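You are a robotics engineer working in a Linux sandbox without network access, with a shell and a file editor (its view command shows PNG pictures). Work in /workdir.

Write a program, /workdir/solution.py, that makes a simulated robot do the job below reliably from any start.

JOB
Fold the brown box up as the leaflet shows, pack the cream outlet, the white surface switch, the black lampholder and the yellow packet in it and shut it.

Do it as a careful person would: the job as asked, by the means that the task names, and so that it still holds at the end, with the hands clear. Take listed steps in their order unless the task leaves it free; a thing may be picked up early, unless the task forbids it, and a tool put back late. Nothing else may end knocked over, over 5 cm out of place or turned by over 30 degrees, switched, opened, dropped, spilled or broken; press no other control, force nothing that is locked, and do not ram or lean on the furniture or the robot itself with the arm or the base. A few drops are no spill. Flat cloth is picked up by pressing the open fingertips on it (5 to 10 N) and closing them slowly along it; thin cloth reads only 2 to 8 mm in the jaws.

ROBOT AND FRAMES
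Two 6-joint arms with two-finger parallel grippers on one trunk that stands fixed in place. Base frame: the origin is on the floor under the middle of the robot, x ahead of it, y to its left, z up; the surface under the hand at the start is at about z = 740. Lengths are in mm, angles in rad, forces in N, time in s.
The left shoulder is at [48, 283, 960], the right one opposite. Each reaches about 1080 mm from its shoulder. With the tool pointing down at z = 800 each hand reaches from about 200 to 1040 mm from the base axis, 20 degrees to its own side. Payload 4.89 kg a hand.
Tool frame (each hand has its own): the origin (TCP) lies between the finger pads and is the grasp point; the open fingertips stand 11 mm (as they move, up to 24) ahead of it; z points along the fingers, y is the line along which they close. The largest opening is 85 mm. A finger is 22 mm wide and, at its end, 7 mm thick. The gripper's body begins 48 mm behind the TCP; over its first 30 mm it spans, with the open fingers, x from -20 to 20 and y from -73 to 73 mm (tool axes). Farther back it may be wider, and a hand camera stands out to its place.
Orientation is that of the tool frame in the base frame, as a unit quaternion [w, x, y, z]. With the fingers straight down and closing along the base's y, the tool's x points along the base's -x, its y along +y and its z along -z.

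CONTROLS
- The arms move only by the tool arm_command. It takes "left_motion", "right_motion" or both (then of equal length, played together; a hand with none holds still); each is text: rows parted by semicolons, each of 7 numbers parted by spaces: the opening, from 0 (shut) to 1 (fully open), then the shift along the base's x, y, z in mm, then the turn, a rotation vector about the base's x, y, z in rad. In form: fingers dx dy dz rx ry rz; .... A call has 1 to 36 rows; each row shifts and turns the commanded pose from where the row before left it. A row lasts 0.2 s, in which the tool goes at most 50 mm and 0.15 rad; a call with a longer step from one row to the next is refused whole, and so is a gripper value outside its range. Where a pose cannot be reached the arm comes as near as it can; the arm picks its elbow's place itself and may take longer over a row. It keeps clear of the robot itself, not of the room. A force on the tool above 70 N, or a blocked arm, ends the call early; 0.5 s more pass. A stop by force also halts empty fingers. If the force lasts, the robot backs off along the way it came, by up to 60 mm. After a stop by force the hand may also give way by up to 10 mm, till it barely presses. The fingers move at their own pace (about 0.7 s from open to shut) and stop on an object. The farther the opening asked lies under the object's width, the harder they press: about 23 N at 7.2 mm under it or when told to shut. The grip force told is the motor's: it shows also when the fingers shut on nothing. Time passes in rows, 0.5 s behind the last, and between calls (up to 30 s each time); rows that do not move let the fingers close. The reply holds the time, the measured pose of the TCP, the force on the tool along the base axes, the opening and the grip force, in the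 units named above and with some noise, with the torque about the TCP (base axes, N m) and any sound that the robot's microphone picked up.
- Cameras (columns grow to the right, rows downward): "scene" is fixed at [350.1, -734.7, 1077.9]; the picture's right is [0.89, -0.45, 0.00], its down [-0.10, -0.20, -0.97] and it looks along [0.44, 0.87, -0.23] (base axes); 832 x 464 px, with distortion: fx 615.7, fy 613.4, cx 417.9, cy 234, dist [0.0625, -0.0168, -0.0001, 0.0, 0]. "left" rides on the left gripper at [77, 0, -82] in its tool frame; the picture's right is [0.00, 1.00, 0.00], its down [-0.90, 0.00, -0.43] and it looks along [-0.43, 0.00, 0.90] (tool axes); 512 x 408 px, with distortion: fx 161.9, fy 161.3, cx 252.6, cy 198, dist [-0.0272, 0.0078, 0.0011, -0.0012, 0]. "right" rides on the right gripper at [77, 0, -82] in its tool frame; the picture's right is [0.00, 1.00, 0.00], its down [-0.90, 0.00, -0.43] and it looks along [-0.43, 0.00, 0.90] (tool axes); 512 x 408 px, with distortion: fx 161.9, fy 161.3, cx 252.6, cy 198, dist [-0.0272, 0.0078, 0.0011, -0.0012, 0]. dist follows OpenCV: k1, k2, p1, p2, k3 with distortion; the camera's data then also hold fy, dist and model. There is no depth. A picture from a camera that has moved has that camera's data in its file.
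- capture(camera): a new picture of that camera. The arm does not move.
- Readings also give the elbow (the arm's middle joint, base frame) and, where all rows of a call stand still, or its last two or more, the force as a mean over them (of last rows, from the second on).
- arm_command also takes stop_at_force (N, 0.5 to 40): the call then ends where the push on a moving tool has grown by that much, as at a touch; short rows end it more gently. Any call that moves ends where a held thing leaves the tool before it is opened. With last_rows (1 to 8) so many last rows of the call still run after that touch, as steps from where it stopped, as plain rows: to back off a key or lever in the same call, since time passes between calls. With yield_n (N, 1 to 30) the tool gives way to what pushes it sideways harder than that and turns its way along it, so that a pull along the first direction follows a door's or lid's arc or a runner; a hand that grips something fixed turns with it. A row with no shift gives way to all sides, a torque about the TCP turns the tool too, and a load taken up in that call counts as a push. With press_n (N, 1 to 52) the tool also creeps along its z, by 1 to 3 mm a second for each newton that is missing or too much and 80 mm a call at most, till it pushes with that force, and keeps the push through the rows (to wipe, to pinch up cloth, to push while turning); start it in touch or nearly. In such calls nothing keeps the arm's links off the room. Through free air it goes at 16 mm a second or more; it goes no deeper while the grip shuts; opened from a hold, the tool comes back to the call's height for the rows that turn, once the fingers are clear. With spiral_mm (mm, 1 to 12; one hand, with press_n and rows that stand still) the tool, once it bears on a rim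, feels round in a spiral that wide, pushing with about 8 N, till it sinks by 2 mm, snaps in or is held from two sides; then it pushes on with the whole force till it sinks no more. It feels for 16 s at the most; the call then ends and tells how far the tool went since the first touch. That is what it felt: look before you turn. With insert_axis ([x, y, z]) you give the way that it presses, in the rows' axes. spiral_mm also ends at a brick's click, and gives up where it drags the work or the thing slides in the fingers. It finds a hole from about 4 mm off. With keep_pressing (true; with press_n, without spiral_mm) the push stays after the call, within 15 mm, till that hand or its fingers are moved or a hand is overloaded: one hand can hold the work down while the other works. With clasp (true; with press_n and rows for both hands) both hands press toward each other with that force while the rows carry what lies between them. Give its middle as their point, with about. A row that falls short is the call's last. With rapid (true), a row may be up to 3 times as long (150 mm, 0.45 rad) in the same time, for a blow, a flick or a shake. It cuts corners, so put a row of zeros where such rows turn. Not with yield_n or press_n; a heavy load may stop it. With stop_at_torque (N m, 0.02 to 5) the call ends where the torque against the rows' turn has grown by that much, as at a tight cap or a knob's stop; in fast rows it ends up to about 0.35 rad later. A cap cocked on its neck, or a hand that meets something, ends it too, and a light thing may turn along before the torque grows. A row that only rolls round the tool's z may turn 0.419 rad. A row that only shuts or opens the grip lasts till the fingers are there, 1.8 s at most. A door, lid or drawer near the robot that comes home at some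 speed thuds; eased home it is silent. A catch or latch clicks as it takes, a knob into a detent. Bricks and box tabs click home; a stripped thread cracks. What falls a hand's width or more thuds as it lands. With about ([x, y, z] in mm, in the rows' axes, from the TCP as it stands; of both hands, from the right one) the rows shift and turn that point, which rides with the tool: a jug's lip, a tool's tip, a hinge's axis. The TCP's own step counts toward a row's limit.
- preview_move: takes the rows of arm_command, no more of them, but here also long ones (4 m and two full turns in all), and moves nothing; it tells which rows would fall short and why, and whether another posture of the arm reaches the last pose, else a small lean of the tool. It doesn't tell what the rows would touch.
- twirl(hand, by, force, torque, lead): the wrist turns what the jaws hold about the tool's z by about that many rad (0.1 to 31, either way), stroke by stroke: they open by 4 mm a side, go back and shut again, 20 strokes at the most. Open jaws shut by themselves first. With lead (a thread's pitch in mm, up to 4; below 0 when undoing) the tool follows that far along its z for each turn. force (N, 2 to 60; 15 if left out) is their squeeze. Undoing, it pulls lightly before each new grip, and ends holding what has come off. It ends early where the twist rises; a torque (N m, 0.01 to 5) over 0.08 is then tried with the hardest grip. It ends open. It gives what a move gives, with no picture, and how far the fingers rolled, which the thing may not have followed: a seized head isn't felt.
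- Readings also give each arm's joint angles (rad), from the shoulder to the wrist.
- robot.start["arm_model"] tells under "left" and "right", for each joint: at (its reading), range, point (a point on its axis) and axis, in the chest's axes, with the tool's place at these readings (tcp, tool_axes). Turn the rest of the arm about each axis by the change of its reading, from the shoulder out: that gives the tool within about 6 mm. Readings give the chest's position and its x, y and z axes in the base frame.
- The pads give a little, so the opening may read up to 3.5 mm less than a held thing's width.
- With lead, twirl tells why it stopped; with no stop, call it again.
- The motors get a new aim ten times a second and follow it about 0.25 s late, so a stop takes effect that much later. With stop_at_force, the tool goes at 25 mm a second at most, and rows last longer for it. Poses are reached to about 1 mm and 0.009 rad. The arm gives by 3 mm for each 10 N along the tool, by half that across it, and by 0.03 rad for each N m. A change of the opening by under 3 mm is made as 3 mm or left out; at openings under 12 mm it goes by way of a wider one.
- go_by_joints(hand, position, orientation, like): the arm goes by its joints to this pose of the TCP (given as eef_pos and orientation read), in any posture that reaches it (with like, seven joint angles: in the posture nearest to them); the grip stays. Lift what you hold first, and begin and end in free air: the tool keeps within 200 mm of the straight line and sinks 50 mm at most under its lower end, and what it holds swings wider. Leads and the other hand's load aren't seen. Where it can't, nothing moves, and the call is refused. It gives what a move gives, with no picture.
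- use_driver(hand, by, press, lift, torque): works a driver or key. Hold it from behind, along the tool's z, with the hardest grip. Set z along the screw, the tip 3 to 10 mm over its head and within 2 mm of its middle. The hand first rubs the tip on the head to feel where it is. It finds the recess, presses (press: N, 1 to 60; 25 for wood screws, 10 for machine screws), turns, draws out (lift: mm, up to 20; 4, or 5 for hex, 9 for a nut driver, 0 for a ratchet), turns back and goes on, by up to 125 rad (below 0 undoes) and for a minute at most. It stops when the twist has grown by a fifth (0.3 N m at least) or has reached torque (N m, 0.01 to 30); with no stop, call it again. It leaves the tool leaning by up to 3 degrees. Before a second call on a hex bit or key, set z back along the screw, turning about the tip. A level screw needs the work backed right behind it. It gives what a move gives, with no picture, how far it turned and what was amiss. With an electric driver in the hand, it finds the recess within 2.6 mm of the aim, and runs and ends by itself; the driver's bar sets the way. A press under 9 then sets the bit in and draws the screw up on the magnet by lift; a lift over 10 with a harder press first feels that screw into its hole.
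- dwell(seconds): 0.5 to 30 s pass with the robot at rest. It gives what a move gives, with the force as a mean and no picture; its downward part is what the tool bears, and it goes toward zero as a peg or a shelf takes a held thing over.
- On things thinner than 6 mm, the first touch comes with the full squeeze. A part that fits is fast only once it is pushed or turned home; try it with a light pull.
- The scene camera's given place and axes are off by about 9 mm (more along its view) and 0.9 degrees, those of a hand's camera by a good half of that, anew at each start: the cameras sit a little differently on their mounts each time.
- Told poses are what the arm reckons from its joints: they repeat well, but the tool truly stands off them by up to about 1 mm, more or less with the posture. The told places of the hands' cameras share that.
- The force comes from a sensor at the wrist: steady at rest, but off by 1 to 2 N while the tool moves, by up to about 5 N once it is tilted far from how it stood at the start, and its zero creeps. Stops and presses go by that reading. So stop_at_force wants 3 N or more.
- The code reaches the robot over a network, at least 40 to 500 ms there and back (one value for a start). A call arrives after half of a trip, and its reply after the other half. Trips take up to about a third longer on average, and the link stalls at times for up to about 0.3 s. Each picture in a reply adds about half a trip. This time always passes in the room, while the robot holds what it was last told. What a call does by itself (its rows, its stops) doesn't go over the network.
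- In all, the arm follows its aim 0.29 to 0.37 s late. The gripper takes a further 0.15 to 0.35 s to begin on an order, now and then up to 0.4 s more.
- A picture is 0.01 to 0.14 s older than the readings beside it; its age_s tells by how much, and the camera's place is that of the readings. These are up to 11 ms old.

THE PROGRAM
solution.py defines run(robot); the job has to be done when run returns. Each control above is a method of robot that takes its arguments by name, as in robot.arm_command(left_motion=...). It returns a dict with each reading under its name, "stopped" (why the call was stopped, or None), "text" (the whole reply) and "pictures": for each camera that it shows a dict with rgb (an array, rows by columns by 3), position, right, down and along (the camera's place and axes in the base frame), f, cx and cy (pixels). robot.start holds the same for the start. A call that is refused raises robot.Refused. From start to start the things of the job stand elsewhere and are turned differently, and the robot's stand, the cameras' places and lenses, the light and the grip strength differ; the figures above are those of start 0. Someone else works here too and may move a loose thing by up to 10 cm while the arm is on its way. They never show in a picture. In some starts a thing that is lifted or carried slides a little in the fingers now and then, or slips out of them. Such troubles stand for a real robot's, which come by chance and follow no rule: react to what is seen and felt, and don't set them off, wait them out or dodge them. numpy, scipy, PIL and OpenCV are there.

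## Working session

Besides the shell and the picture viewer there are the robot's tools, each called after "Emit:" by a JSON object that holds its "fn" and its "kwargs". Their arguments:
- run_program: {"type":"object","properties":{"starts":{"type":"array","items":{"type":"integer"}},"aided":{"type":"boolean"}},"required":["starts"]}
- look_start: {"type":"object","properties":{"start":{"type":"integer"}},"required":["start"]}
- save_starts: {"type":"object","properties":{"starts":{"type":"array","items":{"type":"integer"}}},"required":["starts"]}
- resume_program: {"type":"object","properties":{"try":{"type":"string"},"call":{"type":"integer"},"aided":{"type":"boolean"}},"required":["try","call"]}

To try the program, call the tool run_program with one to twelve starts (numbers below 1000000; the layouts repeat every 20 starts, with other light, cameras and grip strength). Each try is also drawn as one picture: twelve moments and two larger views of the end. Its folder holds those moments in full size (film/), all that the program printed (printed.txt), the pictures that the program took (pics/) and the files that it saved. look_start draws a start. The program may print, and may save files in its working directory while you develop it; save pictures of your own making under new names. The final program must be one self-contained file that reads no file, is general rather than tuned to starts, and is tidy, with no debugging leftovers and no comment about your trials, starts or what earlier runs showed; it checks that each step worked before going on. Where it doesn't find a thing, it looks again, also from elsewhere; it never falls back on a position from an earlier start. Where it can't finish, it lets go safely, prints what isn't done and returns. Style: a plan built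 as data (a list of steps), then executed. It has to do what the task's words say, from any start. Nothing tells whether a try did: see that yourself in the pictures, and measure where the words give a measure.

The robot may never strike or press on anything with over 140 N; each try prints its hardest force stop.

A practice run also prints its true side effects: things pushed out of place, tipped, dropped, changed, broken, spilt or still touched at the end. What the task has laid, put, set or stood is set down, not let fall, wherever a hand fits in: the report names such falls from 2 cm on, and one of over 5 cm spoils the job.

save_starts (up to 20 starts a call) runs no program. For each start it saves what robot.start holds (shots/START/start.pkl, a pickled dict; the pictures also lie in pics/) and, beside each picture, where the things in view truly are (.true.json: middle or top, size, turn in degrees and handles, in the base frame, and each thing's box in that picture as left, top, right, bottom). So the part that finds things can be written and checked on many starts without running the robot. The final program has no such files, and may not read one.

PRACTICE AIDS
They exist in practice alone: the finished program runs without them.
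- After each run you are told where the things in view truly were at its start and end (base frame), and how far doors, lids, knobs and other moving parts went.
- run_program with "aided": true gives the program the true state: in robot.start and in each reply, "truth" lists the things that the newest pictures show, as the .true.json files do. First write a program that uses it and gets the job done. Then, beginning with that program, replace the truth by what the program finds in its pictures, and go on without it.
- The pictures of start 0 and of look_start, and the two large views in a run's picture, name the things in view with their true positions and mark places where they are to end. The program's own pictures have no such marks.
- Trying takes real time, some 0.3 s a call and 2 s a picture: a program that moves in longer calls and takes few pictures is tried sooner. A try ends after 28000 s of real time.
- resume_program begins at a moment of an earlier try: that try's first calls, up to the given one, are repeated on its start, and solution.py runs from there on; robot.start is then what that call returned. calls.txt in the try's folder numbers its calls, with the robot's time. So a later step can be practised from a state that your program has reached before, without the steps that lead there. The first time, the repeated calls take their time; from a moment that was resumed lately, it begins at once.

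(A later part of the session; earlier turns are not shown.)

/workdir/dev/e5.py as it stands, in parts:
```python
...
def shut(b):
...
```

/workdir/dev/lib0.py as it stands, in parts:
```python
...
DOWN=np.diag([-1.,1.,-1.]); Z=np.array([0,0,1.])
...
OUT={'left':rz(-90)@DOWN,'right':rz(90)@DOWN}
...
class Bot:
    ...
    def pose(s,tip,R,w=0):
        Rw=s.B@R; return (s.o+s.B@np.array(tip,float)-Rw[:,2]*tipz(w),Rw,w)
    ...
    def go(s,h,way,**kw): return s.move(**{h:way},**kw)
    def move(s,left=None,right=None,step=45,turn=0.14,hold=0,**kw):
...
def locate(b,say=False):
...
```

Emit:
{"fn": "resume_program", "kwargs": {"try": "034_start0", "call": 213, "aided": true}}

```text
start 0: the program ran to its end; ended at 676 s after 90 calls; force stops 0; side effects: none; picture: runs/035_start0/film.png
truly, at the start (base frame, mm): brown box middle [719.0, 238.0, 741.0], turned -98.0 degrees; cream outlet middle [730.0, -35.0, 765.0], turned -90.0 degrees; brown box inside top [721.0, 238.0, 743.0], turned -98.0 degrees; white surface switch middle [730.0, -127.0, 763.0], turned -90.0 degrees; black lampholder middle [625.0, -35.0, 766.0], turned -90.0 degrees; yellow packet middle [625.0, -127.0, 761.0], turned -90.0 degrees; small black board middle [680.0, -80.0, 745.0], turned -90.0 degrees; brown box inner wall middle [559.0, 262.0, 741.0], turned to -0.0 degrees (shut 90.0, open 0.0); card box leaflet middle [946.0, -180.0, 873.0], turned -88.0 degrees; brown box wall top middle [586.0, 258.0, 741.0], turned to -0.0 degrees (shut 90.0, open 0.0); brown box front wall middle [614.0, 254.0, 741.0], turned to -0.0 degrees (shut 90.0, open 0.0); brown box right front ear middle [596.0, 139.0, 741.0], turned to -0.0 degrees (shut 90.0, open 0.0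); brown box left front ear middle [630.0, 368.0, 741.0], turned to -0.0 degrees (shut 90.0, open 0.0); white face plate middle [790.0, -495.0, 757.0], turned -90.0 degrees; brown box right side middle [702.0, 123.0, 741.0], turned to 0.0 degrees (shut 90.0, open 0.0); brown box left side middle [736.0, 353.0, 741.0], turned to 0.0 degrees (shut 90.0, open 0.0)
truly, at the end (base frame, mm): brown box middle [578.0, 223.0, 741.0], turned -91.0 degrees; cream outlet middle [557.0, 256.0, 758.0], turned -90.0 degrees; brown box inside top [580.0, 223.0, 743.0], turned -91.0 degrees; black lampholder middle [625.0, -35.0, 766.0], turned -90.0 degrees; yellow packet middle [612.0, 184.0, 754.0], turned -91.0 degrees; brown box wall top middle [500.0, 224.0, 790.0], turned to 91.7 degrees (shut 90.0, open 0.0); brown box lid flap middle [508.0, 224.0, 770.0], turned to 87.0 degrees (shut 90.0, open 0.0); brown box lid middle [585.0, 223.0, 790.0], turned to 92.6 degrees (shut 90.0, open 0.0); brown box inner wall middle [504.0, 224.0, 766.0], turned to 87.5 degrees (shut 90.0, open 0.0); brown box front wall middle [496.0, 224.0, 766.0], turned to 89.4 degrees (shut 90.0, open 0.0); brown box left lid wing middle [583.0, 310.0, 772.0], turned to 90.1 degrees (shut 90.0, open 0.0); brown box left side middle [580.0, 315.0, 766.0], turned to 89.4 degrees (shut 90.0, open 0.0); brown box back wall middle [661.0, 222.0, 766.0], turned to 87.4 degrees (shut 90.0, open 0.0); brown box right front ear middle [499.0, 162.0, 766.0], turned to 89.6 degrees (shut 90.0, open 0.0); brown box right back ear middle [656.0, 158.0, 766.0], turned to 89.4 degrees (shut 90.0, open 0.0); brown box left back ear middle [658.0, 287.0, 766.0], turned to 89.4 degrees (shut 90.0, open 0.0)
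truly, parts that move: brown box inner wall turns from 90 (shut) to 0 (open) degrees: -0 at the start, -0 to 87.5 on the way, 87.5 at the end; brown box wall top turns from 90 (shut) to 0 (open) degrees: -0 at the start, -0 to 91.8 on the way, 91.7 at the end; brown box front wall turns from 90 (shut) to 0 (open) degrees: -0 at the start, -0 to 90.2 on the way, 89.4 at the end; brown box right front ear turns from 90 (shut) to 0 (open) degrees: -0 at the start, -0 to 90 on the way, 89.6 at the end; brown box left front ear turns from 90 (shut) to 0 (open) degrees: -0 at the start, -0 to -0 on the way, -0 at the end; brown box right side turns from 90 (shut) to 0 (open) degrees: 0 at the start, 0 to 89.5 on the way, 89.4 at the end; brown box left side turns from 90 (shut) to 0 (open) degrees: 0 at the start, 0 to 89.5 on the way, 89.4 at the end; brown box right back ear turns from 90 (shut) to 0 (open) degrees: 88.5 at the start, 88.4 to 90 on the way, 89.4 at the end
box [578.6 221.2] -0.7
cream outlet weight [ 0.1  0.4 -1.6] 54.7 17.1
down 483s r [-21.  32.  15.] [-0.4  0.5 -0.4] w55 B=41 Lw=90 [ 0. -0.  1.] y-0 t0
white surface switch weight [ 0.8  0.2 -0.6] 41.3 17.4
down 501s r [-28. -40.  13.] [ 0.4  0.3 -0.1] w41 B=41 Rw=91 [ 0. -0.  1.] y-0 t0
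black lampholder weight [-0.2 -0.  -0.6] 45.1 0.0
down 518s r [43. 30. 13.] [-0.1  0.3 -0.2] w45 B=41 Lw=90 [ 0. -0.  1.] y-0 t0
yellow packet weight [ 0.2  0.  -1.6] 39.6 6.0
down 535s r [ 35. -39.  11.] [-0.3 -0.   0.5] w40 B=41 Rw=91 [ 0. -0.  1.] y-0 t0
hold 551s r [-80. -45.  51.] [-3.  -3.8 19.6] w52 Lw=90 flap=68 [1. 2. 1.] y-0 t0
behind 555s l [216.  34. 121.] [ 0.1 -0.7  0.4] w76 B=41 Lw=90 Rw=91 flap=68 [1. 2. 1.] y-0 t0
90 560s l [ 46.  34. 201.] [ 1.3 -0.8  0.2] w76 lid=6 Lw=90 Rw=91 flap=68 [1. 2. 2.] y-0 t0
125 564s l [-22.  34. 160.] [ 1.3 -0.2  0.7] w77 lid=34 Lw=90 Rw=91 flap=68 [1. 2. 2.] y-0 t0
137 567s l [-40.  34. 142.] [0.9 0.1 2.1] w76 lid=46 Lw=90 Rw=91 flap=68 [1. 2. 1.] y-0 t0
trap 569s l [-30.  34. 139.] [ 0.6 -0.8  1. ] w54 lid=46 Lw=90 Rw=91 flap=68 [1. 2. 1.] y-0 t0
backstop 576s r [94.  5. 31.] [ 0.  -0.2  0.3] w40 B=90 lid=46 Lw=90 Rw=91 flap=68 [-1.  2.  1.] y-0 t0
squeezed 580s l [-46.  34.  94.] [-2.1 -0.1  2.1] w43 B=90 lid=66 Lw=90 flap=97 [0. 2. 1.] y-0 t0
(-67, 62, 25, 42) 584s l [-48.  34.  71.] [-2.3  0.8  1.9] w42 B=90 lid=75 Lw=90 flap=104 [0. 2. 1.] y-0 t0
(-68, 58, 20, 42) 585s l [-49.  34.  66.] [-3.   1.1  2.6] w43 B=90 lid=79 Lw=90 flap=101 [0. 2. 1.] y-0 t0
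(-76, 57, 10, 42) 586s l [-56.  34.  61.] [0.9 0.1 0.6] w42 B=90 lid=84 Lw=90 flap=95 [-1.  2.  1.] y-0 t0
(-76, 54, 0, 42) 588s l [-56.  34.  54.] [ 0.5 -0.6  1.8] w42 B=90 lid=89 Lw=90 flap=91 [-1.  2.  1.] y-0 t0
(-76, 50, 0, 42) 589s l [-54.  34.  52.] [-0.9 -2.4  6. ] w42 B=90 lid=90 Lw=90 flap=90 [-1.  2.  1.] y-0 t0
backstop off 602s r [108.   6.  31.] [-0.8  0.3 -0.3] w40 B=88 lid=92 Lw=90 flap=88 [-1.  2.  1.] y-0 t0
 605s l [-54.  35.  54.] [ 0.1 -0.1  0.4] w42 B=87 lid=93 Lw=90 flap=87 [-1.  2.  1.] y-0 t0
 608s l [-55.  35.  64.] [ 0.2 -0.1  0.5] w42 B=87 lid=93 Lw=90 flap=87 [-1.  2.  1.] y-0 t0
 614s l [-55.  35.  94.] [ 0.4 -0.3  0.5] w42 B=87 lid=93 Lw=90 flap=87 [-1.  2.  1.] y-0 t0
 646s l [-55.  35.  94.] [0.2 0.  0.3] w42 B=87 lid=93 Lw=90 flap=87 [-1.  2.  1.] y-0 t0
 676s l [-55.  35.  94.] [ 0.3 -0.3  0.3] w42 B=87 lid=93 Lw=90 flap=87 [-1.  2.  1.] y-0 t0
```

View /workdir/runs/035_start0/film.png

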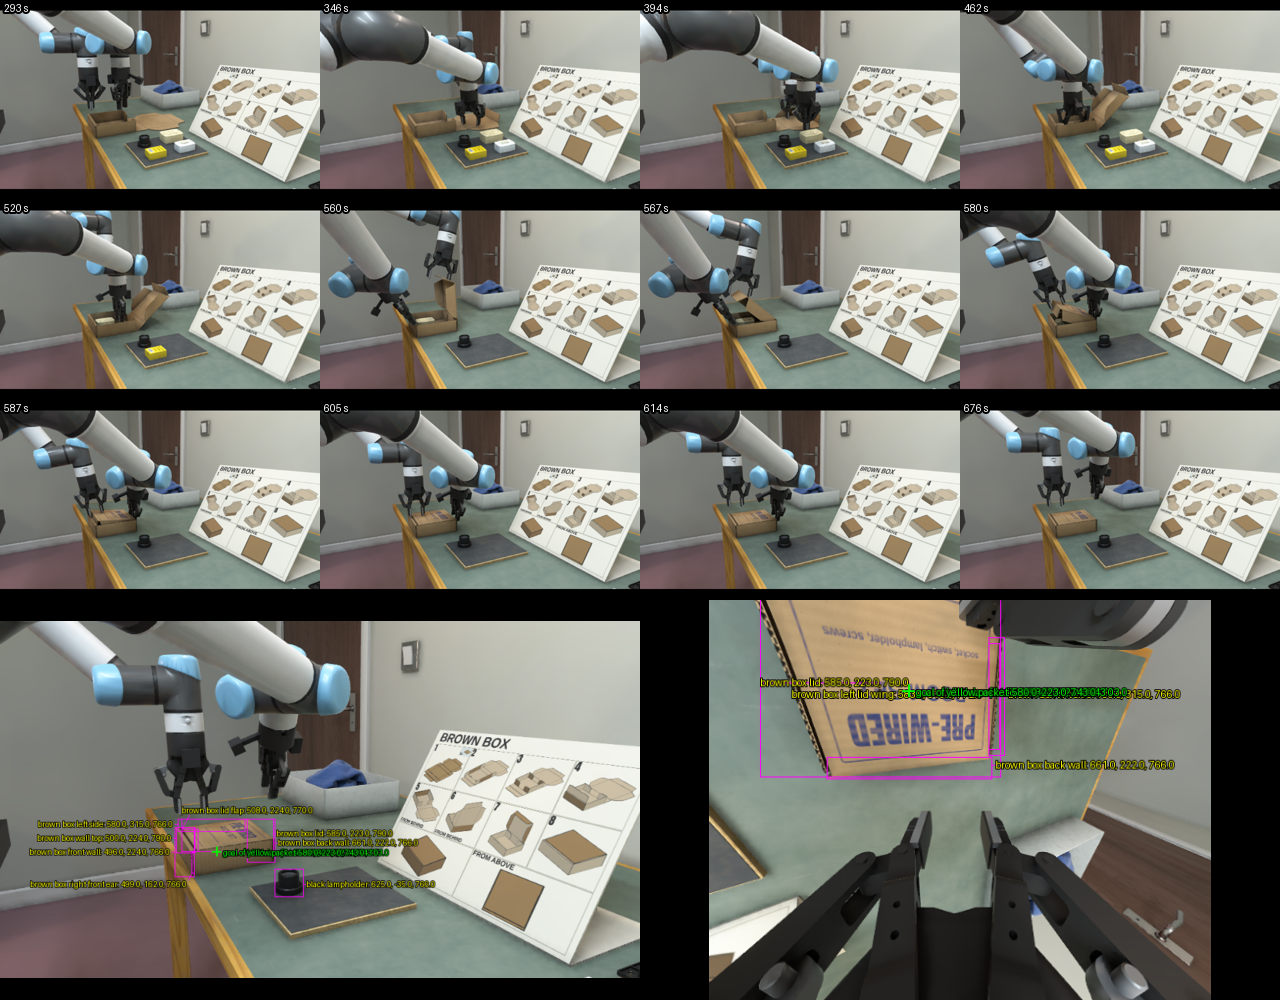

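```bash
cd /workdir
ls runs/035_start0/pics | head -50
```

```text
257_scene.json
257_scene.png
258_right.json
258_right.png
269_right.json
269_right.png
280_right.json
280_right.png
291_right.json
291_right.png
301_right.json
301_right.png
309_scene.json
309_scene.png
311_scene.json
311_scene.png
313_scene.json
313_scene.png
315_scene.json
315_scene.png
317_scene.json
317_scene.png
321_scene.json
321_scene.png
323_scene.json
323_scene.png
325_scene.json
325_scene.png
327_scene.json
327_scene.png
329_scene.json
329_scene.png
331_scene.json
331_scene.png
333_scene.json
333_scene.png
338_scene.json
338_scene.png
341_scene.json
341_scene.png
344_scene.json
344_scene.png
347_scene.json
347_scene.png
349_scene.json
349_scene.png
```

```bash
cd /workdir && cat > dev/e6.py <<'EOF'
def run(robot):
    b=Bot(robot); b.o=np.array([0,0,740.]); b.B=np.eye(3)
    def ok(h,tip,R):
        p,Rw,_=b.pose(tip,R,40); p0,R0=b.c[h]
        r=robot.preview_move(**{h+'_motion':' '.join('%.4f'%v for v in [0.5,*(p-p0),*Rot.from_matrix(Rw@R0.T).as_rotvec()])})
        return r['text']
    b.move(left=b.pose([550,330,150],DOWN,40),right=b.pose([550,-450,200],DOWN,40))
    print(ok('left',[500,100,40],DOWN)); print(ok('left',[100,100,40],DOWN)); good=ok('left',[500,100,40],DOWN)
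    def scan(h,name,R,z,ys):
        out=[]
        for y in ys:
            lo,hi=100,560
            while hi-lo>12:
                m=(lo+hi)/2; t=ok(h,[m,y,z],R)
                if 'short' in t and 'no row' not in t.lower() and t!=good: lo=m
                else: hi=m
            out.append(int(hi))
        print(h,name,dict(zip(ys,out)))
    ys=[-50,50,150,250,350]
    scan('left','DOWN',DOWN,0,ys); scan('left','OUT',OUT['left'],0,ys)
    for t in (15,30): scan('left','OUT%d'%t,ry(-t)@OUT['left'],55,ys)
    b.go('left',b.pose([550,600,200],DOWN,40)); b.go('right',b.pose([550,-100,150],DOWN,40))
    ys=[-150,-50,50,150,250]
    scan('right','DOWN',DOWN,0,ys); scan('right','OUT',OUT['right'],0,ys)
    for t in (15,30): scan('right','DOWN%d'%t,ry(-t)@DOWN,52,ys)
    scan('right','OUT30',ry(-30)@OUT['right'],55,ys)
EOF
cat dev/lib0.py dev/e6.py > solution.py
python - <<'EOF'
import json,numpy as np
for s in range(20):
    T={}
    for c in('left','right','scene'):
        for t in json.load(open(f'shots/{s}/pics/000_{c}.true.json'))['things']: T[t['name']]=t
    fp=T.get('white face plate',{}).get('centre',[np.nan]*3); xe=fp[0]-320; yl=fp[1]+1255
    r=lambda n:'(%4.0f %4.0f %4.0f)'%(T[n]['centre'][0]-xe,T[n]['centre'][1]-yl,T[n]['yaw']) if n in T else '-'
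    print(s,xe,yl,'box',r('brown box'),'board',r('small black board'),'leaflet',r('card box leaflet'),[n for n in T if not n.startswith('brown')and n not in('small black board','card box leaflet','white face plate','cream outlet','white surface switch','black lampholder','yellow packet')])
EOF
```

```text
0 470.0 760.0 box ( 249 -522  -98) board ( 210 -840  -90) leaflet ( 476 -940  -88) []
1 270.0 610.0 box ( 217 -563  -92) board - leaflet - []
2 nan nan box ( nan  nan  -86) board ( nan  nan -118) leaflet - []
3 nan nan box ( nan  nan -106) board ( nan  nan  -21) leaflet - []
4 270.0 660.0 box ( 226 -555  -93) board - leaflet - ['black module frame']
5 nan nan box ( nan  nan  -92) board ( nan  nan   99) leaflet ( nan  nan  -88) []
6 320.0 760.0 box ( 252 -569  -83) board ( 183 -857   24) leaflet ( 469 -957  -85) ['black module frame']
7 320.0 760.0 box ( 183 -553  -81) board ( 179 -897 -159) leaflet ( 504 -932 -100) ['black module frame']
8 nan nan box ( nan  nan -100) board ( nan  nan  -49) leaflet - []
9 nan nan box ( nan  nan -120) board ( nan  nan  168) leaflet - []
10 nan nan box ( nan  nan  -88) board ( nan  nan  -80) leaflet - []
11 420.0 760.0 box ( 265 -516   30) board - leaflet ( 499 -948 -108) []
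12 nan nan box ( nan  nan  -91) board ( nan  nan   80) leaflet - []
13 nan nan box ( nan  nan  -97) board ( nan  nan  178) leaflet - []
14 270.0 660.0 box ( 192 -529 -102) board ( 251 -878  -17) leaflet ( 552 -901  -86) ['black module frame']
15 nan nan box ( nan  nan -117) board ( nan  nan  -90) leaflet - []
16 270.0 810.0 box ( 256 -544  -98) board ( 236 -821   86) leaflet ( 483 -936  -96) ['blue work t-shirt']
17 nan nan box ( nan  nan  -77) board - leaflet - []
18 nan nan box ( nan  nan  -95) board ( nan  nan  -87) leaflet ( nan  nan  -97) ['blue work t-shirt']
19 420.0 710.0 box ( 183 -532   18) board ( 188 -900   86) leaflet - []
```

Emit:
{"fn": "run_program", "kwargs": {"starts": [0]}}

```text
start 0: the program ran to its end; ended at 24 s after 276 calls; force stops 0; side effects: none; picture: runs/036_start0/film.png
truly, at the start (base frame, mm): brown box middle [719.0, 238.0, 741.0], turned -98.0 degrees; cream outlet middle [730.0, -35.0, 765.0], turned -90.0 degrees; brown box inside top [721.0, 238.0, 743.0], turned -98.0 degrees; white surface switch middle [730.0, -127.0, 763.0], turned -90.0 degrees; black lampholder middle [625.0, -35.0, 766.0], turned -90.0 degrees; yellow packet middle [625.0, -127.0, 761.0], turned -90.0 degrees; small black board middle [680.0, -80.0, 745.0], turned -90.0 degrees; brown box inner wall middle [559.0, 262.0, 741.0], turned to -0.0 degrees (shut 90.0, open 0.0); card box leaflet middle [946.0, -180.0, 873.0], turned -88.0 degrees; brown box wall top middle [586.0, 258.0, 741.0], turned to -0.0 degrees (shut 90.0, open 0.0); brown box front wall middle [614.0, 254.0, 741.0], turned to -0.0 degrees (shut 90.0, open 0.0); brown box right front ear middle [596.0, 139.0, 741.0], turned to -0.0 degrees (shut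 90.0, open 0.0); brown box left front ear middle [630.0, 368.0, 741.0], turned to -0.0 degrees (shut 90.0, open 0.0); white face plate middle [790.0, -495.0, 757.0], turned -90.0 degrees; brown box right side middle [702.0, 123.0, 741.0], turned to 0.0 degrees (shut 90.0, open 0.0); brown box left side middle [736.0, 353.0, 741.0], turned to 0.0 degrees (shut 90.0, open 0.0)
truly, at the end (base frame, mm): brown box middle [719.0, 238.0, 741.0], turned -98.0 degrees; cream outlet middle [730.0, -35.0, 765.0], turned -90.0 degrees; brown box inside top [721.0, 238.0, 743.0], turned -98.0 degrees; white surface switch middle [730.0, -127.0, 763.0], turned -90.0 degrees; black lampholder middle [625.0, -35.0, 766.0], turned -90.0 degrees; yellow packet middle [625.0, -127.0, 761.0], turned -90.0 degrees; small black board middle [680.0, -80.0, 745.0], turned -90.0 degrees; brown box right front ear middle [596.0, 139.0, 741.0], turned to -0.0 degrees (shut 90.0, open 0.0); brown box right side middle [702.0, 123.0, 741.0], turned to 0.0 degrees (shut 90.0, open 0.0); brown box left front ear middle [630.0, 368.0, 741.0], turned to -0.0 degrees (shut 90.0, open 0.0); brown box right back ear middle [806.0, 107.0, 741.0], turned to 0.0 degrees (shut 90.0, open 0.0); brown box left side middle [736.0, 353.0, 741.0], turned to 0.0 degrees (shut 90.0, open 0.0); brown box front wall middle [614.0, 254.0, 741.0], turned to -0.0 degrees (shut 90.0, open 0.0); brown box wall top middle [586.0, 258.0, 741.0], turned to -0.0 degrees (shut 90.0, open 0.0); brown box inner wall middle [559.0, 262.0, 741.0], turned to -0.0 degrees (shut 90.0, open 0.0); card box leaflet middle [946.0, -180.0, 873.0], turned -88.0 degrees
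truly, parts that move: brown box inner wall turns from 90 (shut) to 0 (open) degrees: -0 at the start, -0 to -0 on the way, -0 at the end; brown box wall top turns from 90 (shut) to 0 (open) degrees: -0 at the start, -0 to -0 on the way, -0 at the end; brown box front wall turns from 90 (shut) to 0 (open) degrees: -0 at the start, -0 to -0 on the way, -0 at the end; brown box right front ear turns from 90 (shut) to 0 (open) degrees: -0 at the start, -0 to -0 on the way, -0 at the end; brown box left front ear turns from 90 (shut) to 0 (open) degrees: -0 at the start, -0 to -0 on the way, -0 at the end; brown box right side turns from 90 (shut) to 0 (open) degrees: 0 at the start, 0 to 0 on the way, 0 at the end; brown box left side turns from 90 (shut) to 0 (open) degrees: 0 at the start, 0 to 0 on the way, 0 at the end; brown box left back ear turns from 90 (shut) to 0 (open) degrees: 0 at the start, 0 to 0 on the way, 0 at the end
every row is in reach
left hand would fall short: row 1 (row 1: the arm would meet the robot's body; short by 88.0 mm and 0.0 rad; no clear posture reaches the last pose from here)
left DOWN {-50: 179, 50: 179, 150: 179, 250: 279, 350: 322}
left OUT {-50: 222, 50: 222, 150: 222, 250: 279, 350: 330}
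left OUT15 {-50: 200, 50: 200, 150: 200, 250: 330, 350: 387}
left OUT30 {-50: 207, 50: 207, 150: 258, 250: 409, 350: 452}
right DOWN {-150: 179, -50: 179, 50: 179, 150: 179, 250: 258}
right OUT {-150: 222, -50: 222, 50: 222, 150: 222, 250: 250}
right DOWN15 {-150: 179, -50: 179, 50: 179, 150: 179, 250: 315}
right DOWN30 {-150: 258, -50: 179, 50: 179, 150: 179, 250: 394}
right OUT30 {-150: 250, -50: 207, 50: 207, 150: 207, 250: 394}
```

View /workdir/my/all_left.png

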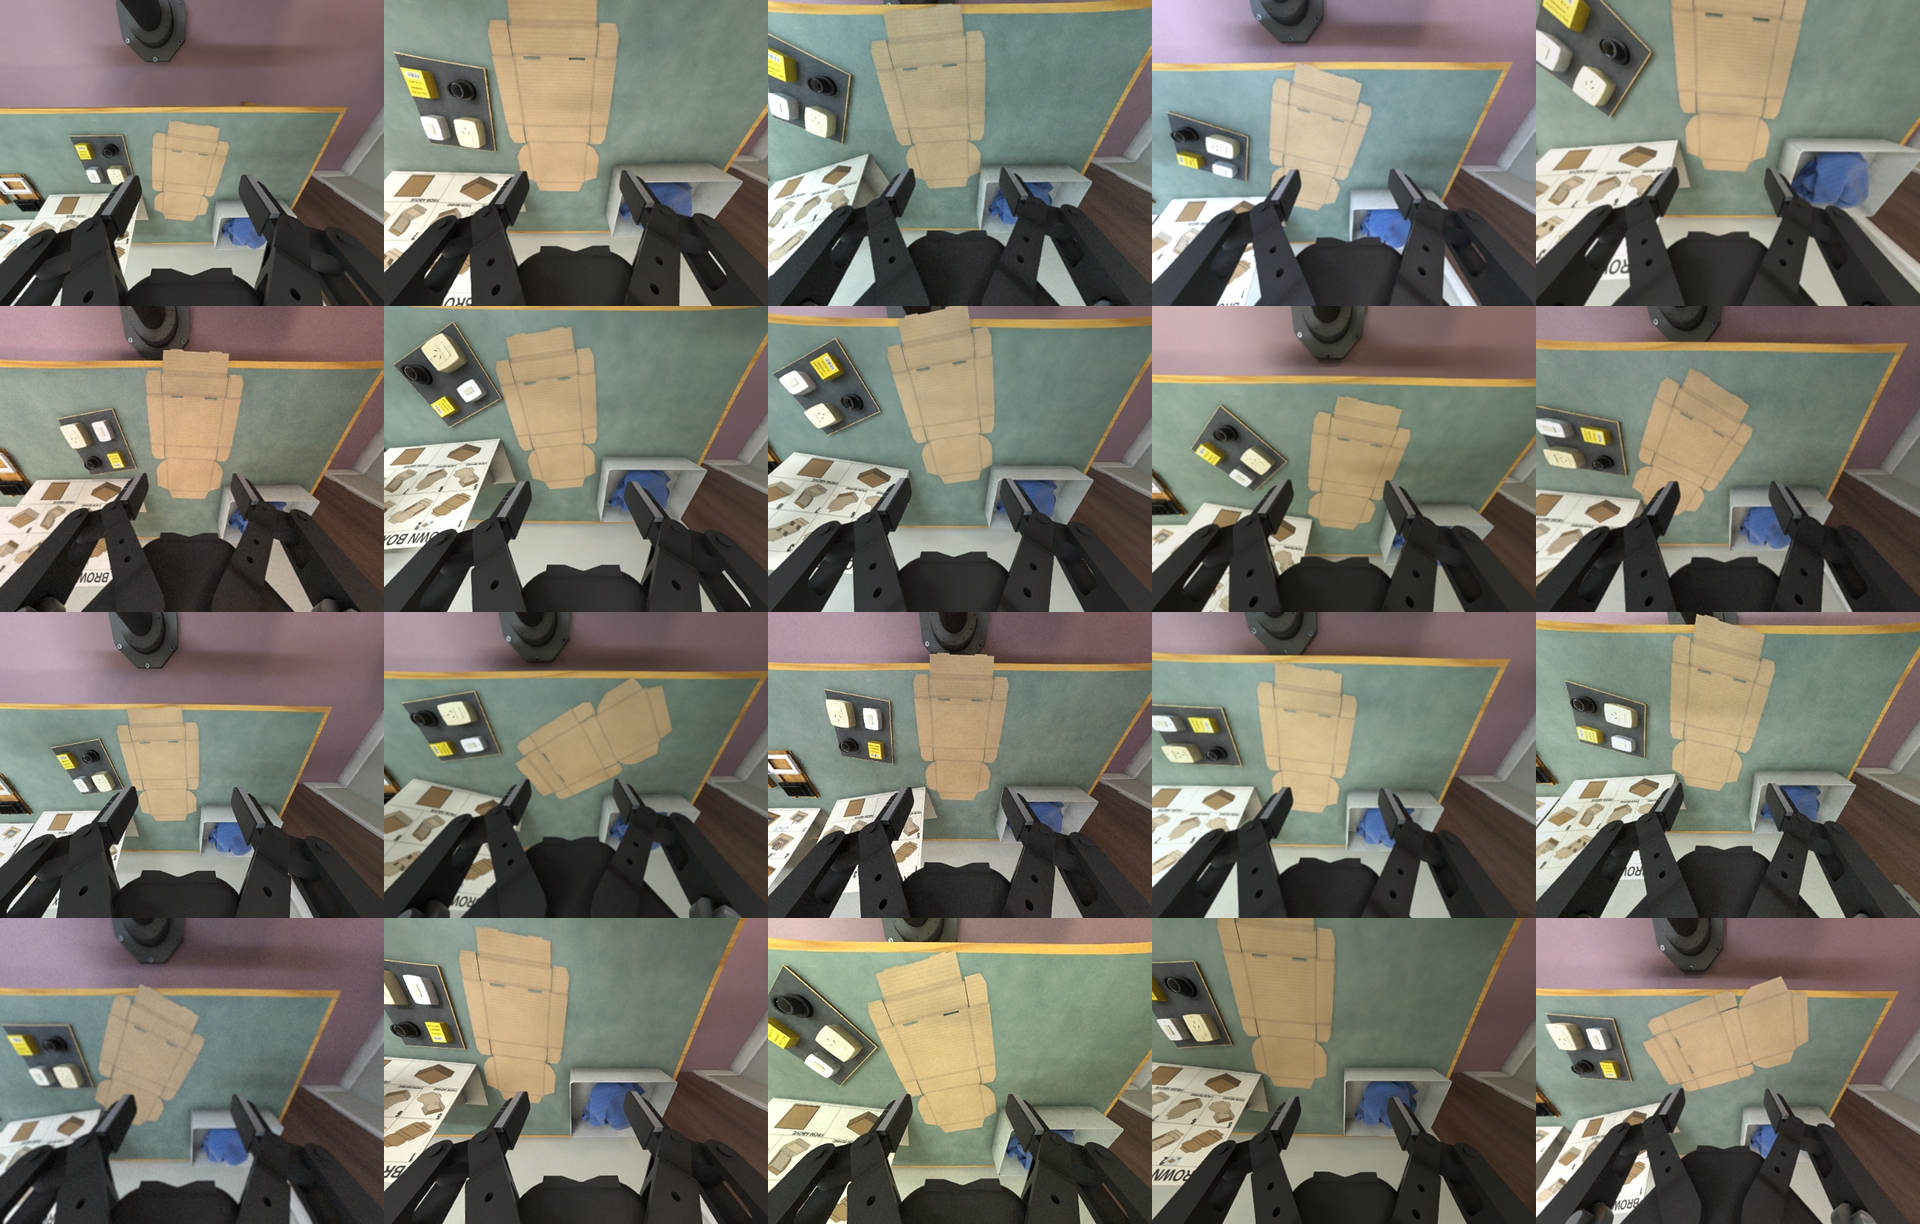

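```bash
cd /workdir
for t in 013 014 015 016 017 018 019 020; do echo "== $t $(wc -l < runs/${t}_start0/calls.txt)"; done; sed -n '/^def run/,$p' runs/016_start0/solution.py | head -30; head -12 runs/021_start0/calls.txt; cat runs/021_start0/printed.txt | cut -c1-150 | head -40
python - <<'EOF'
import pickle,numpy as np
np.set_printoptions(precision=2,suppress=True,linewidth=200)
for s in range(20):
    d=pickle.load(open(f'shots/{s}/start.pkl','rb'))
    print(s,np.array(d['left_eef_pos']),np.array(d['right_eef_pos']),np.array(d['left_orientation']),d['left_grip_width'])
print(d.keys()); print({k:(v if k!='rgb' else 0) for k,v in d['pictures']['left'].items()})
print(d['arm_model']['left'])
EOF
```

```text
== 013 75
== 014 86
== 015 99
== 016 102
== 017 101
== 018 117
== 019 117
== 020 108
def run(robot):
    b=Bot(robot); locate(b); b.cap('scene'); locate(b,True); h='left'; R=DOWN
    b.go('right',b.here('right'),hold=3,press_n=35,keep_pressing=True)
    L=102.6; hx=-81.7; half=11
    b.go(h,b.pose([hx-L-half-12,0,30],R));b.go(h,b.pose([hx-L-half-12,0,8],R)); b.go(h,b.pose([hx-L-half-12,0,-1],R),step=2,stop_at_force=4); z=b.tip(h)[2]
    b.go(h,b.pose([hx-L-half+8,0,z],R),step=1,stop_at_force=4); b.say(h,'touch'); e=b.tip(h)[0]
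    ax=list(b.B[:,0])
    b.go(h,b.here(h),hold=4,press_n=8,insert_axis=ax); b.say(h,'press')
    for i in range(6):
        z=b.tip(h)[2]; dz=8; dx=np.sqrt(L*L-z*z)-np.sqrt(L*L-(z+dz)**2)
        b.go(h,b.here(h,[dx,0,dz]),step=2,press_n=8 if i<3 else 6,insert_axis=ax); b.say(h)
    b.cap('scene'); b.cap('right'); b.cap('left')
1 2.9 s arm_command
2 4.8 s arm_command
3 6.4 s arm_command
4 10.1 s arm_command
5 11.2 s arm_command
6 12.6 s arm_command
7 14.5 s arm_command
8 16.0 s arm_command
9 17.1 s arm_command
10 18.3 s arm_command
11 21.6 s arm_command
12 22.7 s arm_command
 110s l [-114.  100.    9.] [-0.2  1.2 -0.4] w50 Ls=92 Rs=81 Lf=48 [0. 1. 1.] y0 t0
 111s l [-85.  85.  10.] [-1.3  0.2  0.5] w50 Ls=90 Rs=81 Lf=100 [0. 1. 1.] y0 t0
 113s l [-56.  85.  10.] [-0.5 -0.   0.5] w50 Ls=82 Rs=81 Lf=136 [0. 1. 1.] y0 t0
ear 117s l [-56.  86.   9.] [ 1.   3.1 -0.3] w17 Ls=90 Rs=81 Lf=158 [0. 1. 1.] y0 t0
 120s l [-74.  85.  90.] [ 0.2  0.2 -0.5] w50 Ls=75 Rs=81 Lf=89 [0. 1. 1.] y0 t0
 124s l [114. 100.  10.] [0.9 0.5 0.9] w50 Ls=92 Rs=81 Lf=89 Lb=49 [0. 1. 1.] y0 t0
 126s l [86. 85.  9.] [1.5 0.4 0.3] w50 Ls=89 Rs=81 Lf=89 Lb=99 [0. 1. 1.] y0 t0
 127s l [57. 85.  9.] [ 0.7 -0.1  0.2] w50 Ls=83 Rs=81 Lf=89 Lb=135 [0. 1. 1.] y0 t0
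ear 132s l [57. 86.  9.] [0.7 2.3 0.8] w19 Ls=89 Rs=81 Lf=89 Lb=155 [0. 1. 1.] y0 t0
 135s l [75. 85. 90.] [-0.2  0.4 -0.3] w50 Ls=75 Rs=81 Lf=89 Lb=88 [0. 1. 1.] y0 t0
nudge 141s l [  0. 105.  36.] [-0.7 10.2  1.9] w0 Ls=92 Rs=81 Lf=89 Lb=88 [0. 1. 1.] y0 t0
 142s l [  0. 126.  36.] [ 0.3 -0.1  0.3] w0 Ls=82 Rs=81 Lf=89 Lb=88 [0. 1. 1.] y0 t0
 160s r [-114. -101.    9.] [-0.4 -1.4  0.3] w50 Ls=82 Rs=92 Lf=89 Rf=47 Lb=88 [-0. -0.  1.] y0 t0
 161s r [-85. -85.   9.] [-1.1 -0.2  0.5] w50 Ls=82 Rs=90 Lf=89 Rf=99 Lb=88 [-0. -0.  1.] y0 t0
 163s r [-56. -85.   9.] [-0.9  0.8 -0.1] w50 Ls=82 Rs=82 Lf=89 Rf=136 Lb=88 [-0. -0.  1.] y0 t0
ear 167s r [-56. -85.   9.] [ 1.  -1.8  0.7] w17 Ls=82 Rs=89 Lf=89 Rf=158 Lb=88 [-0. -0.  1.] y0 t0
 171s r [-74. -84.  89.] [-0.2  0.1 -0.2] w50 Ls=82 Rs=75 Lf=89 Rf=90 Lb=88 [-0. -0.  1.] y0 t0
 175s r [ 114. -100.    9.] [ 0.1 -1.5  0.2] w50 Ls=82 Rs=92 Lf=89 Rf=90 Lb=88 Rb=48 [ 1. -0.  1.] y0 t0
 177s r [ 86. -85.   8.] [ 1.5 -0.3 -0.2] w50 Ls=82 Rs=92 Lf=89 Rf=90 Lb=88 Rb=100 [ 1. -0.  1.] y0 t0
 178s r [ 57. -84.   8.] [ 0.7 -0.1  0.3] w50 Ls=82 Rs=82 Lf=89 Rf=90 Lb=88 Rb=136 [ 1. -0.  1.] y0 t0
ear 183s r [ 57. -85.   8.] [ 0.  -1.2 -0.3] w18 Ls=82 Rs=89 Lf=89 Rf=90 Lb=88 Rb=155 [ 1. -0.  1.] y0 t0
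 186s r [ 76. -85.  90.] [-0.3 -0.  -0.5] w50 Ls=82 Rs=75 Lf=89 Rf=90 Lb=88 Rb=88 [ 1. -0.  1.] y0 t0
nudge 191s r [   1. -103.   35.] [-0.4 -6.2  0. ] w0 Ls=82 Rs=92 Lf=89 Rf=90 Lb=88 Rb=88 [ 1. -0.  1.] y0 t0
 193s r [   0. -125.   35.] [-0.   0.3  0.2] w0 Ls=82 Rs=81 Lf=89 Rf=90 Lb=88 Rb=88 [ 1. -0.  1.] y0 t0
 204s l [-200.   29.   90.] [-0.1 -0.6 -0.1] w0 Ls=82 Rs=81 Lf=89 Rf=90 Lb=88 Rb=88 [ 0. -0.  1.] y0 t0
0 [ 504.2  246.9 1076.8] [ 678.7 -240.2 1035.8] [ 0. -0.  1. -0.] 85.2
1 [552.9  91.1 995.9] [ 512.1 -452.7  997.8] [-0.  0.  1.  0.] 85.1
2 [ 682.7  238.3 1019.9] [ 633.3 -225.1 1046.4] [0. 0. 1. 0.] 85.2
3 [ 623.3  336.9 1018.7] [ 583.8 -218.9 1010.5] [ 0. -0.  1.  0.] 85.1
4 [ 642.1   81.6 1007.7] [ 632.1 -493.  1059.9] [-0.  0.  1.  0.] 85.3
5 [ 548.5  230.8 1047.8] [ 637.  -247.3 1035.5] [-0. -0.  1.  0.] 85.3
6 [ 619.4  264.6 1077.3] [ 704.6 -295.8  989.9] [ 0.  0.  1. -0.] 85.3
7 [ 583.7  238.5 1065.7] [ 632.6 -255.8  973.2] [0. 0. 1. 0.] 85.0
8 [ 553.6   86.3 1001.7] [ 573.4 -307.5 1081.5] [0. 0. 1. 0.] 85.2
9 [ 624.7  250.1 1015.1] [ 600.  -362.3  982.2] [0. 0. 1. 0.] 85.1
10 [ 554.   309.6 1080.2] [ 515.6 -220.8  995.5] [-0.  0.  1.  0.] 85.0
11 [ 587.9  245.9 1035.5] [ 681.7 -345.  1039.1] [0. 0. 1. 0.] 85.1
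12 [ 559.5   30.3 1073.3] [ 557.8 -425.7 1052.7] [0. 0. 1. 0.] 85.1
13 [ 622.2  388.3 1038.6] [ 545.3 -130.4  983.2] [0. 0. 1. 0.] 85.1
14 [ 538.8  155.5 1060.7] [ 640.9 -398.1 1034.6] [0. 0. 1. 0.] 85.2
15 [ 607.1  254.6 1038.1] [ 659.4 -346.2 1081. ] [0. 0. 1. 0.] 85.1
16 [ 576.7  434.2 1052.9] [ 579.4 -171.6 1018.4] [0. 0. 1. 0.] 85.3
17 [577.9 224.5 978.2] [ 502.8 -247.5 1082.8] [0. 0. 1. 0.] 85.2
18 [ 691.8  315.1 1053.7] [ 617.4 -227.4  995.3] [ 0. -0.  1.  0.] 85.3
19 [ 561.2  243.2 1031.9] [ 648.3 -347.  1017.8] [0. 0. 1. 0.] 85.2
dict_keys(['stopped', 'text', 'time_s', 'left_eef_pos', 'left_orientation', 'left_ft_force', 'left_torque', 'left_grip_width', 'left_grasp_force', 'left_joint angles', 'left_elbow', 'right_eef_pos', 'right_orientation', 'right_ft_force', 'right_torque', 'right_grip_width', 'right_grasp_force', 'right_joint angles', 'right_elbow', 'chest position', 'chest axes', 'pictures', 'arm_model'])
{'position': array([ 484.3,  243. , 1114. ]), 'right': array([-0.,  1., -0.]), 'down': array([0.9 , 0.  , 0.43]), 'along': array([ 0.43,  0.  , -0.9 ]), 'f': 161.9, 'cx': 252.6, 'cy': 198.0, 'fy': 161.3, 'dist': array([-0.03,  0.01,  0.  , -0.  ,  0.  ]), 'model': 'radial', 'age_s': 0.037, 'rgb': 0}
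{'at': [0.08447, 0.08954, 0.0, 1.764, 1.85371, 1.57045, 0.08482], 'range': [[-2.96706, 2.96706], [-1.65806, 1.95477], [0.0, 0.0], [0.03491, 2.86234], [-1.15192, 4.76475], [-2.96706, 2.96706], [-3.05433, 3.05433]], 'point': [[60.0, 420.0, 0.0], [48.4, 282.5, 0.0], [48.4, 282.5, 0.0], [97.3, 409.8, 423.3], [472.4, 378.0, 313.9], [461.7, 251.5, 313.9], [561.3, 243.0, 213.9]], 'axis': [[0.0, 0.0, -1.0], [0.0844, 0.9964, 0.0], [0.0, 0.0, 0.0], [0.0844, 0.9964, 0.0], [-0.0844, -0.9964, 0.0], [0.9964, -0.0844, 0.0001], [0.0, 0.0003, 1.0]], 'slides': [False, False, False, False, False, False, False], 'tcp': [561.3, 243.0, 71.9], 'tool_axes': [[-1.0, -0.0004, 0.0], [-0.0004, 1.0, -0.0003], [0.0, -0.0003, -1.0]]}
```

```bash
cd /workdir && cat > dev/e7.py <<'EOF'
def run(robot):
    b=Bot(robot); locate(b); o,B=b.o,b.B; print(o,np.degrees(np.arctan2(B[1,0],B[0,0])))
    W=lambda x,y,z,R=DOWN:(np.array([x,y,z],float),R,85)
    b.move(**{h:W(*b.p(h)[:2],1085) for h in H})
    V=[]
    def cap(h): V.append((h,robot.capture(camera=h)['pictures'][h]))
    for x in (720,470):
        b.move(left=W(x,230,1085),right=W(x,-170,1085)); cap('left'); cap('right')
    c=o+B@[40,0,0]
    for h in H:
        b.go(OTHER[h],W(470,c[1]-SG[h]*350,1040))
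        for r,z in ((0,250),(-90,170),(90,170),(0,110)):
            R=rz(r)@DOWN; b.go(h,W(*(c-R[:,0]*20)[:2],740+z,R)); cap(h)
        b.go(h,W(470,c[1]+SG[h]*350,1040))
    pickle.dump((V,o,B,b.T),open('views.pkl','wb'))
EOF
cat dev/lib0.py dev/e7.py > solution.py
```

```text
(no output)
```

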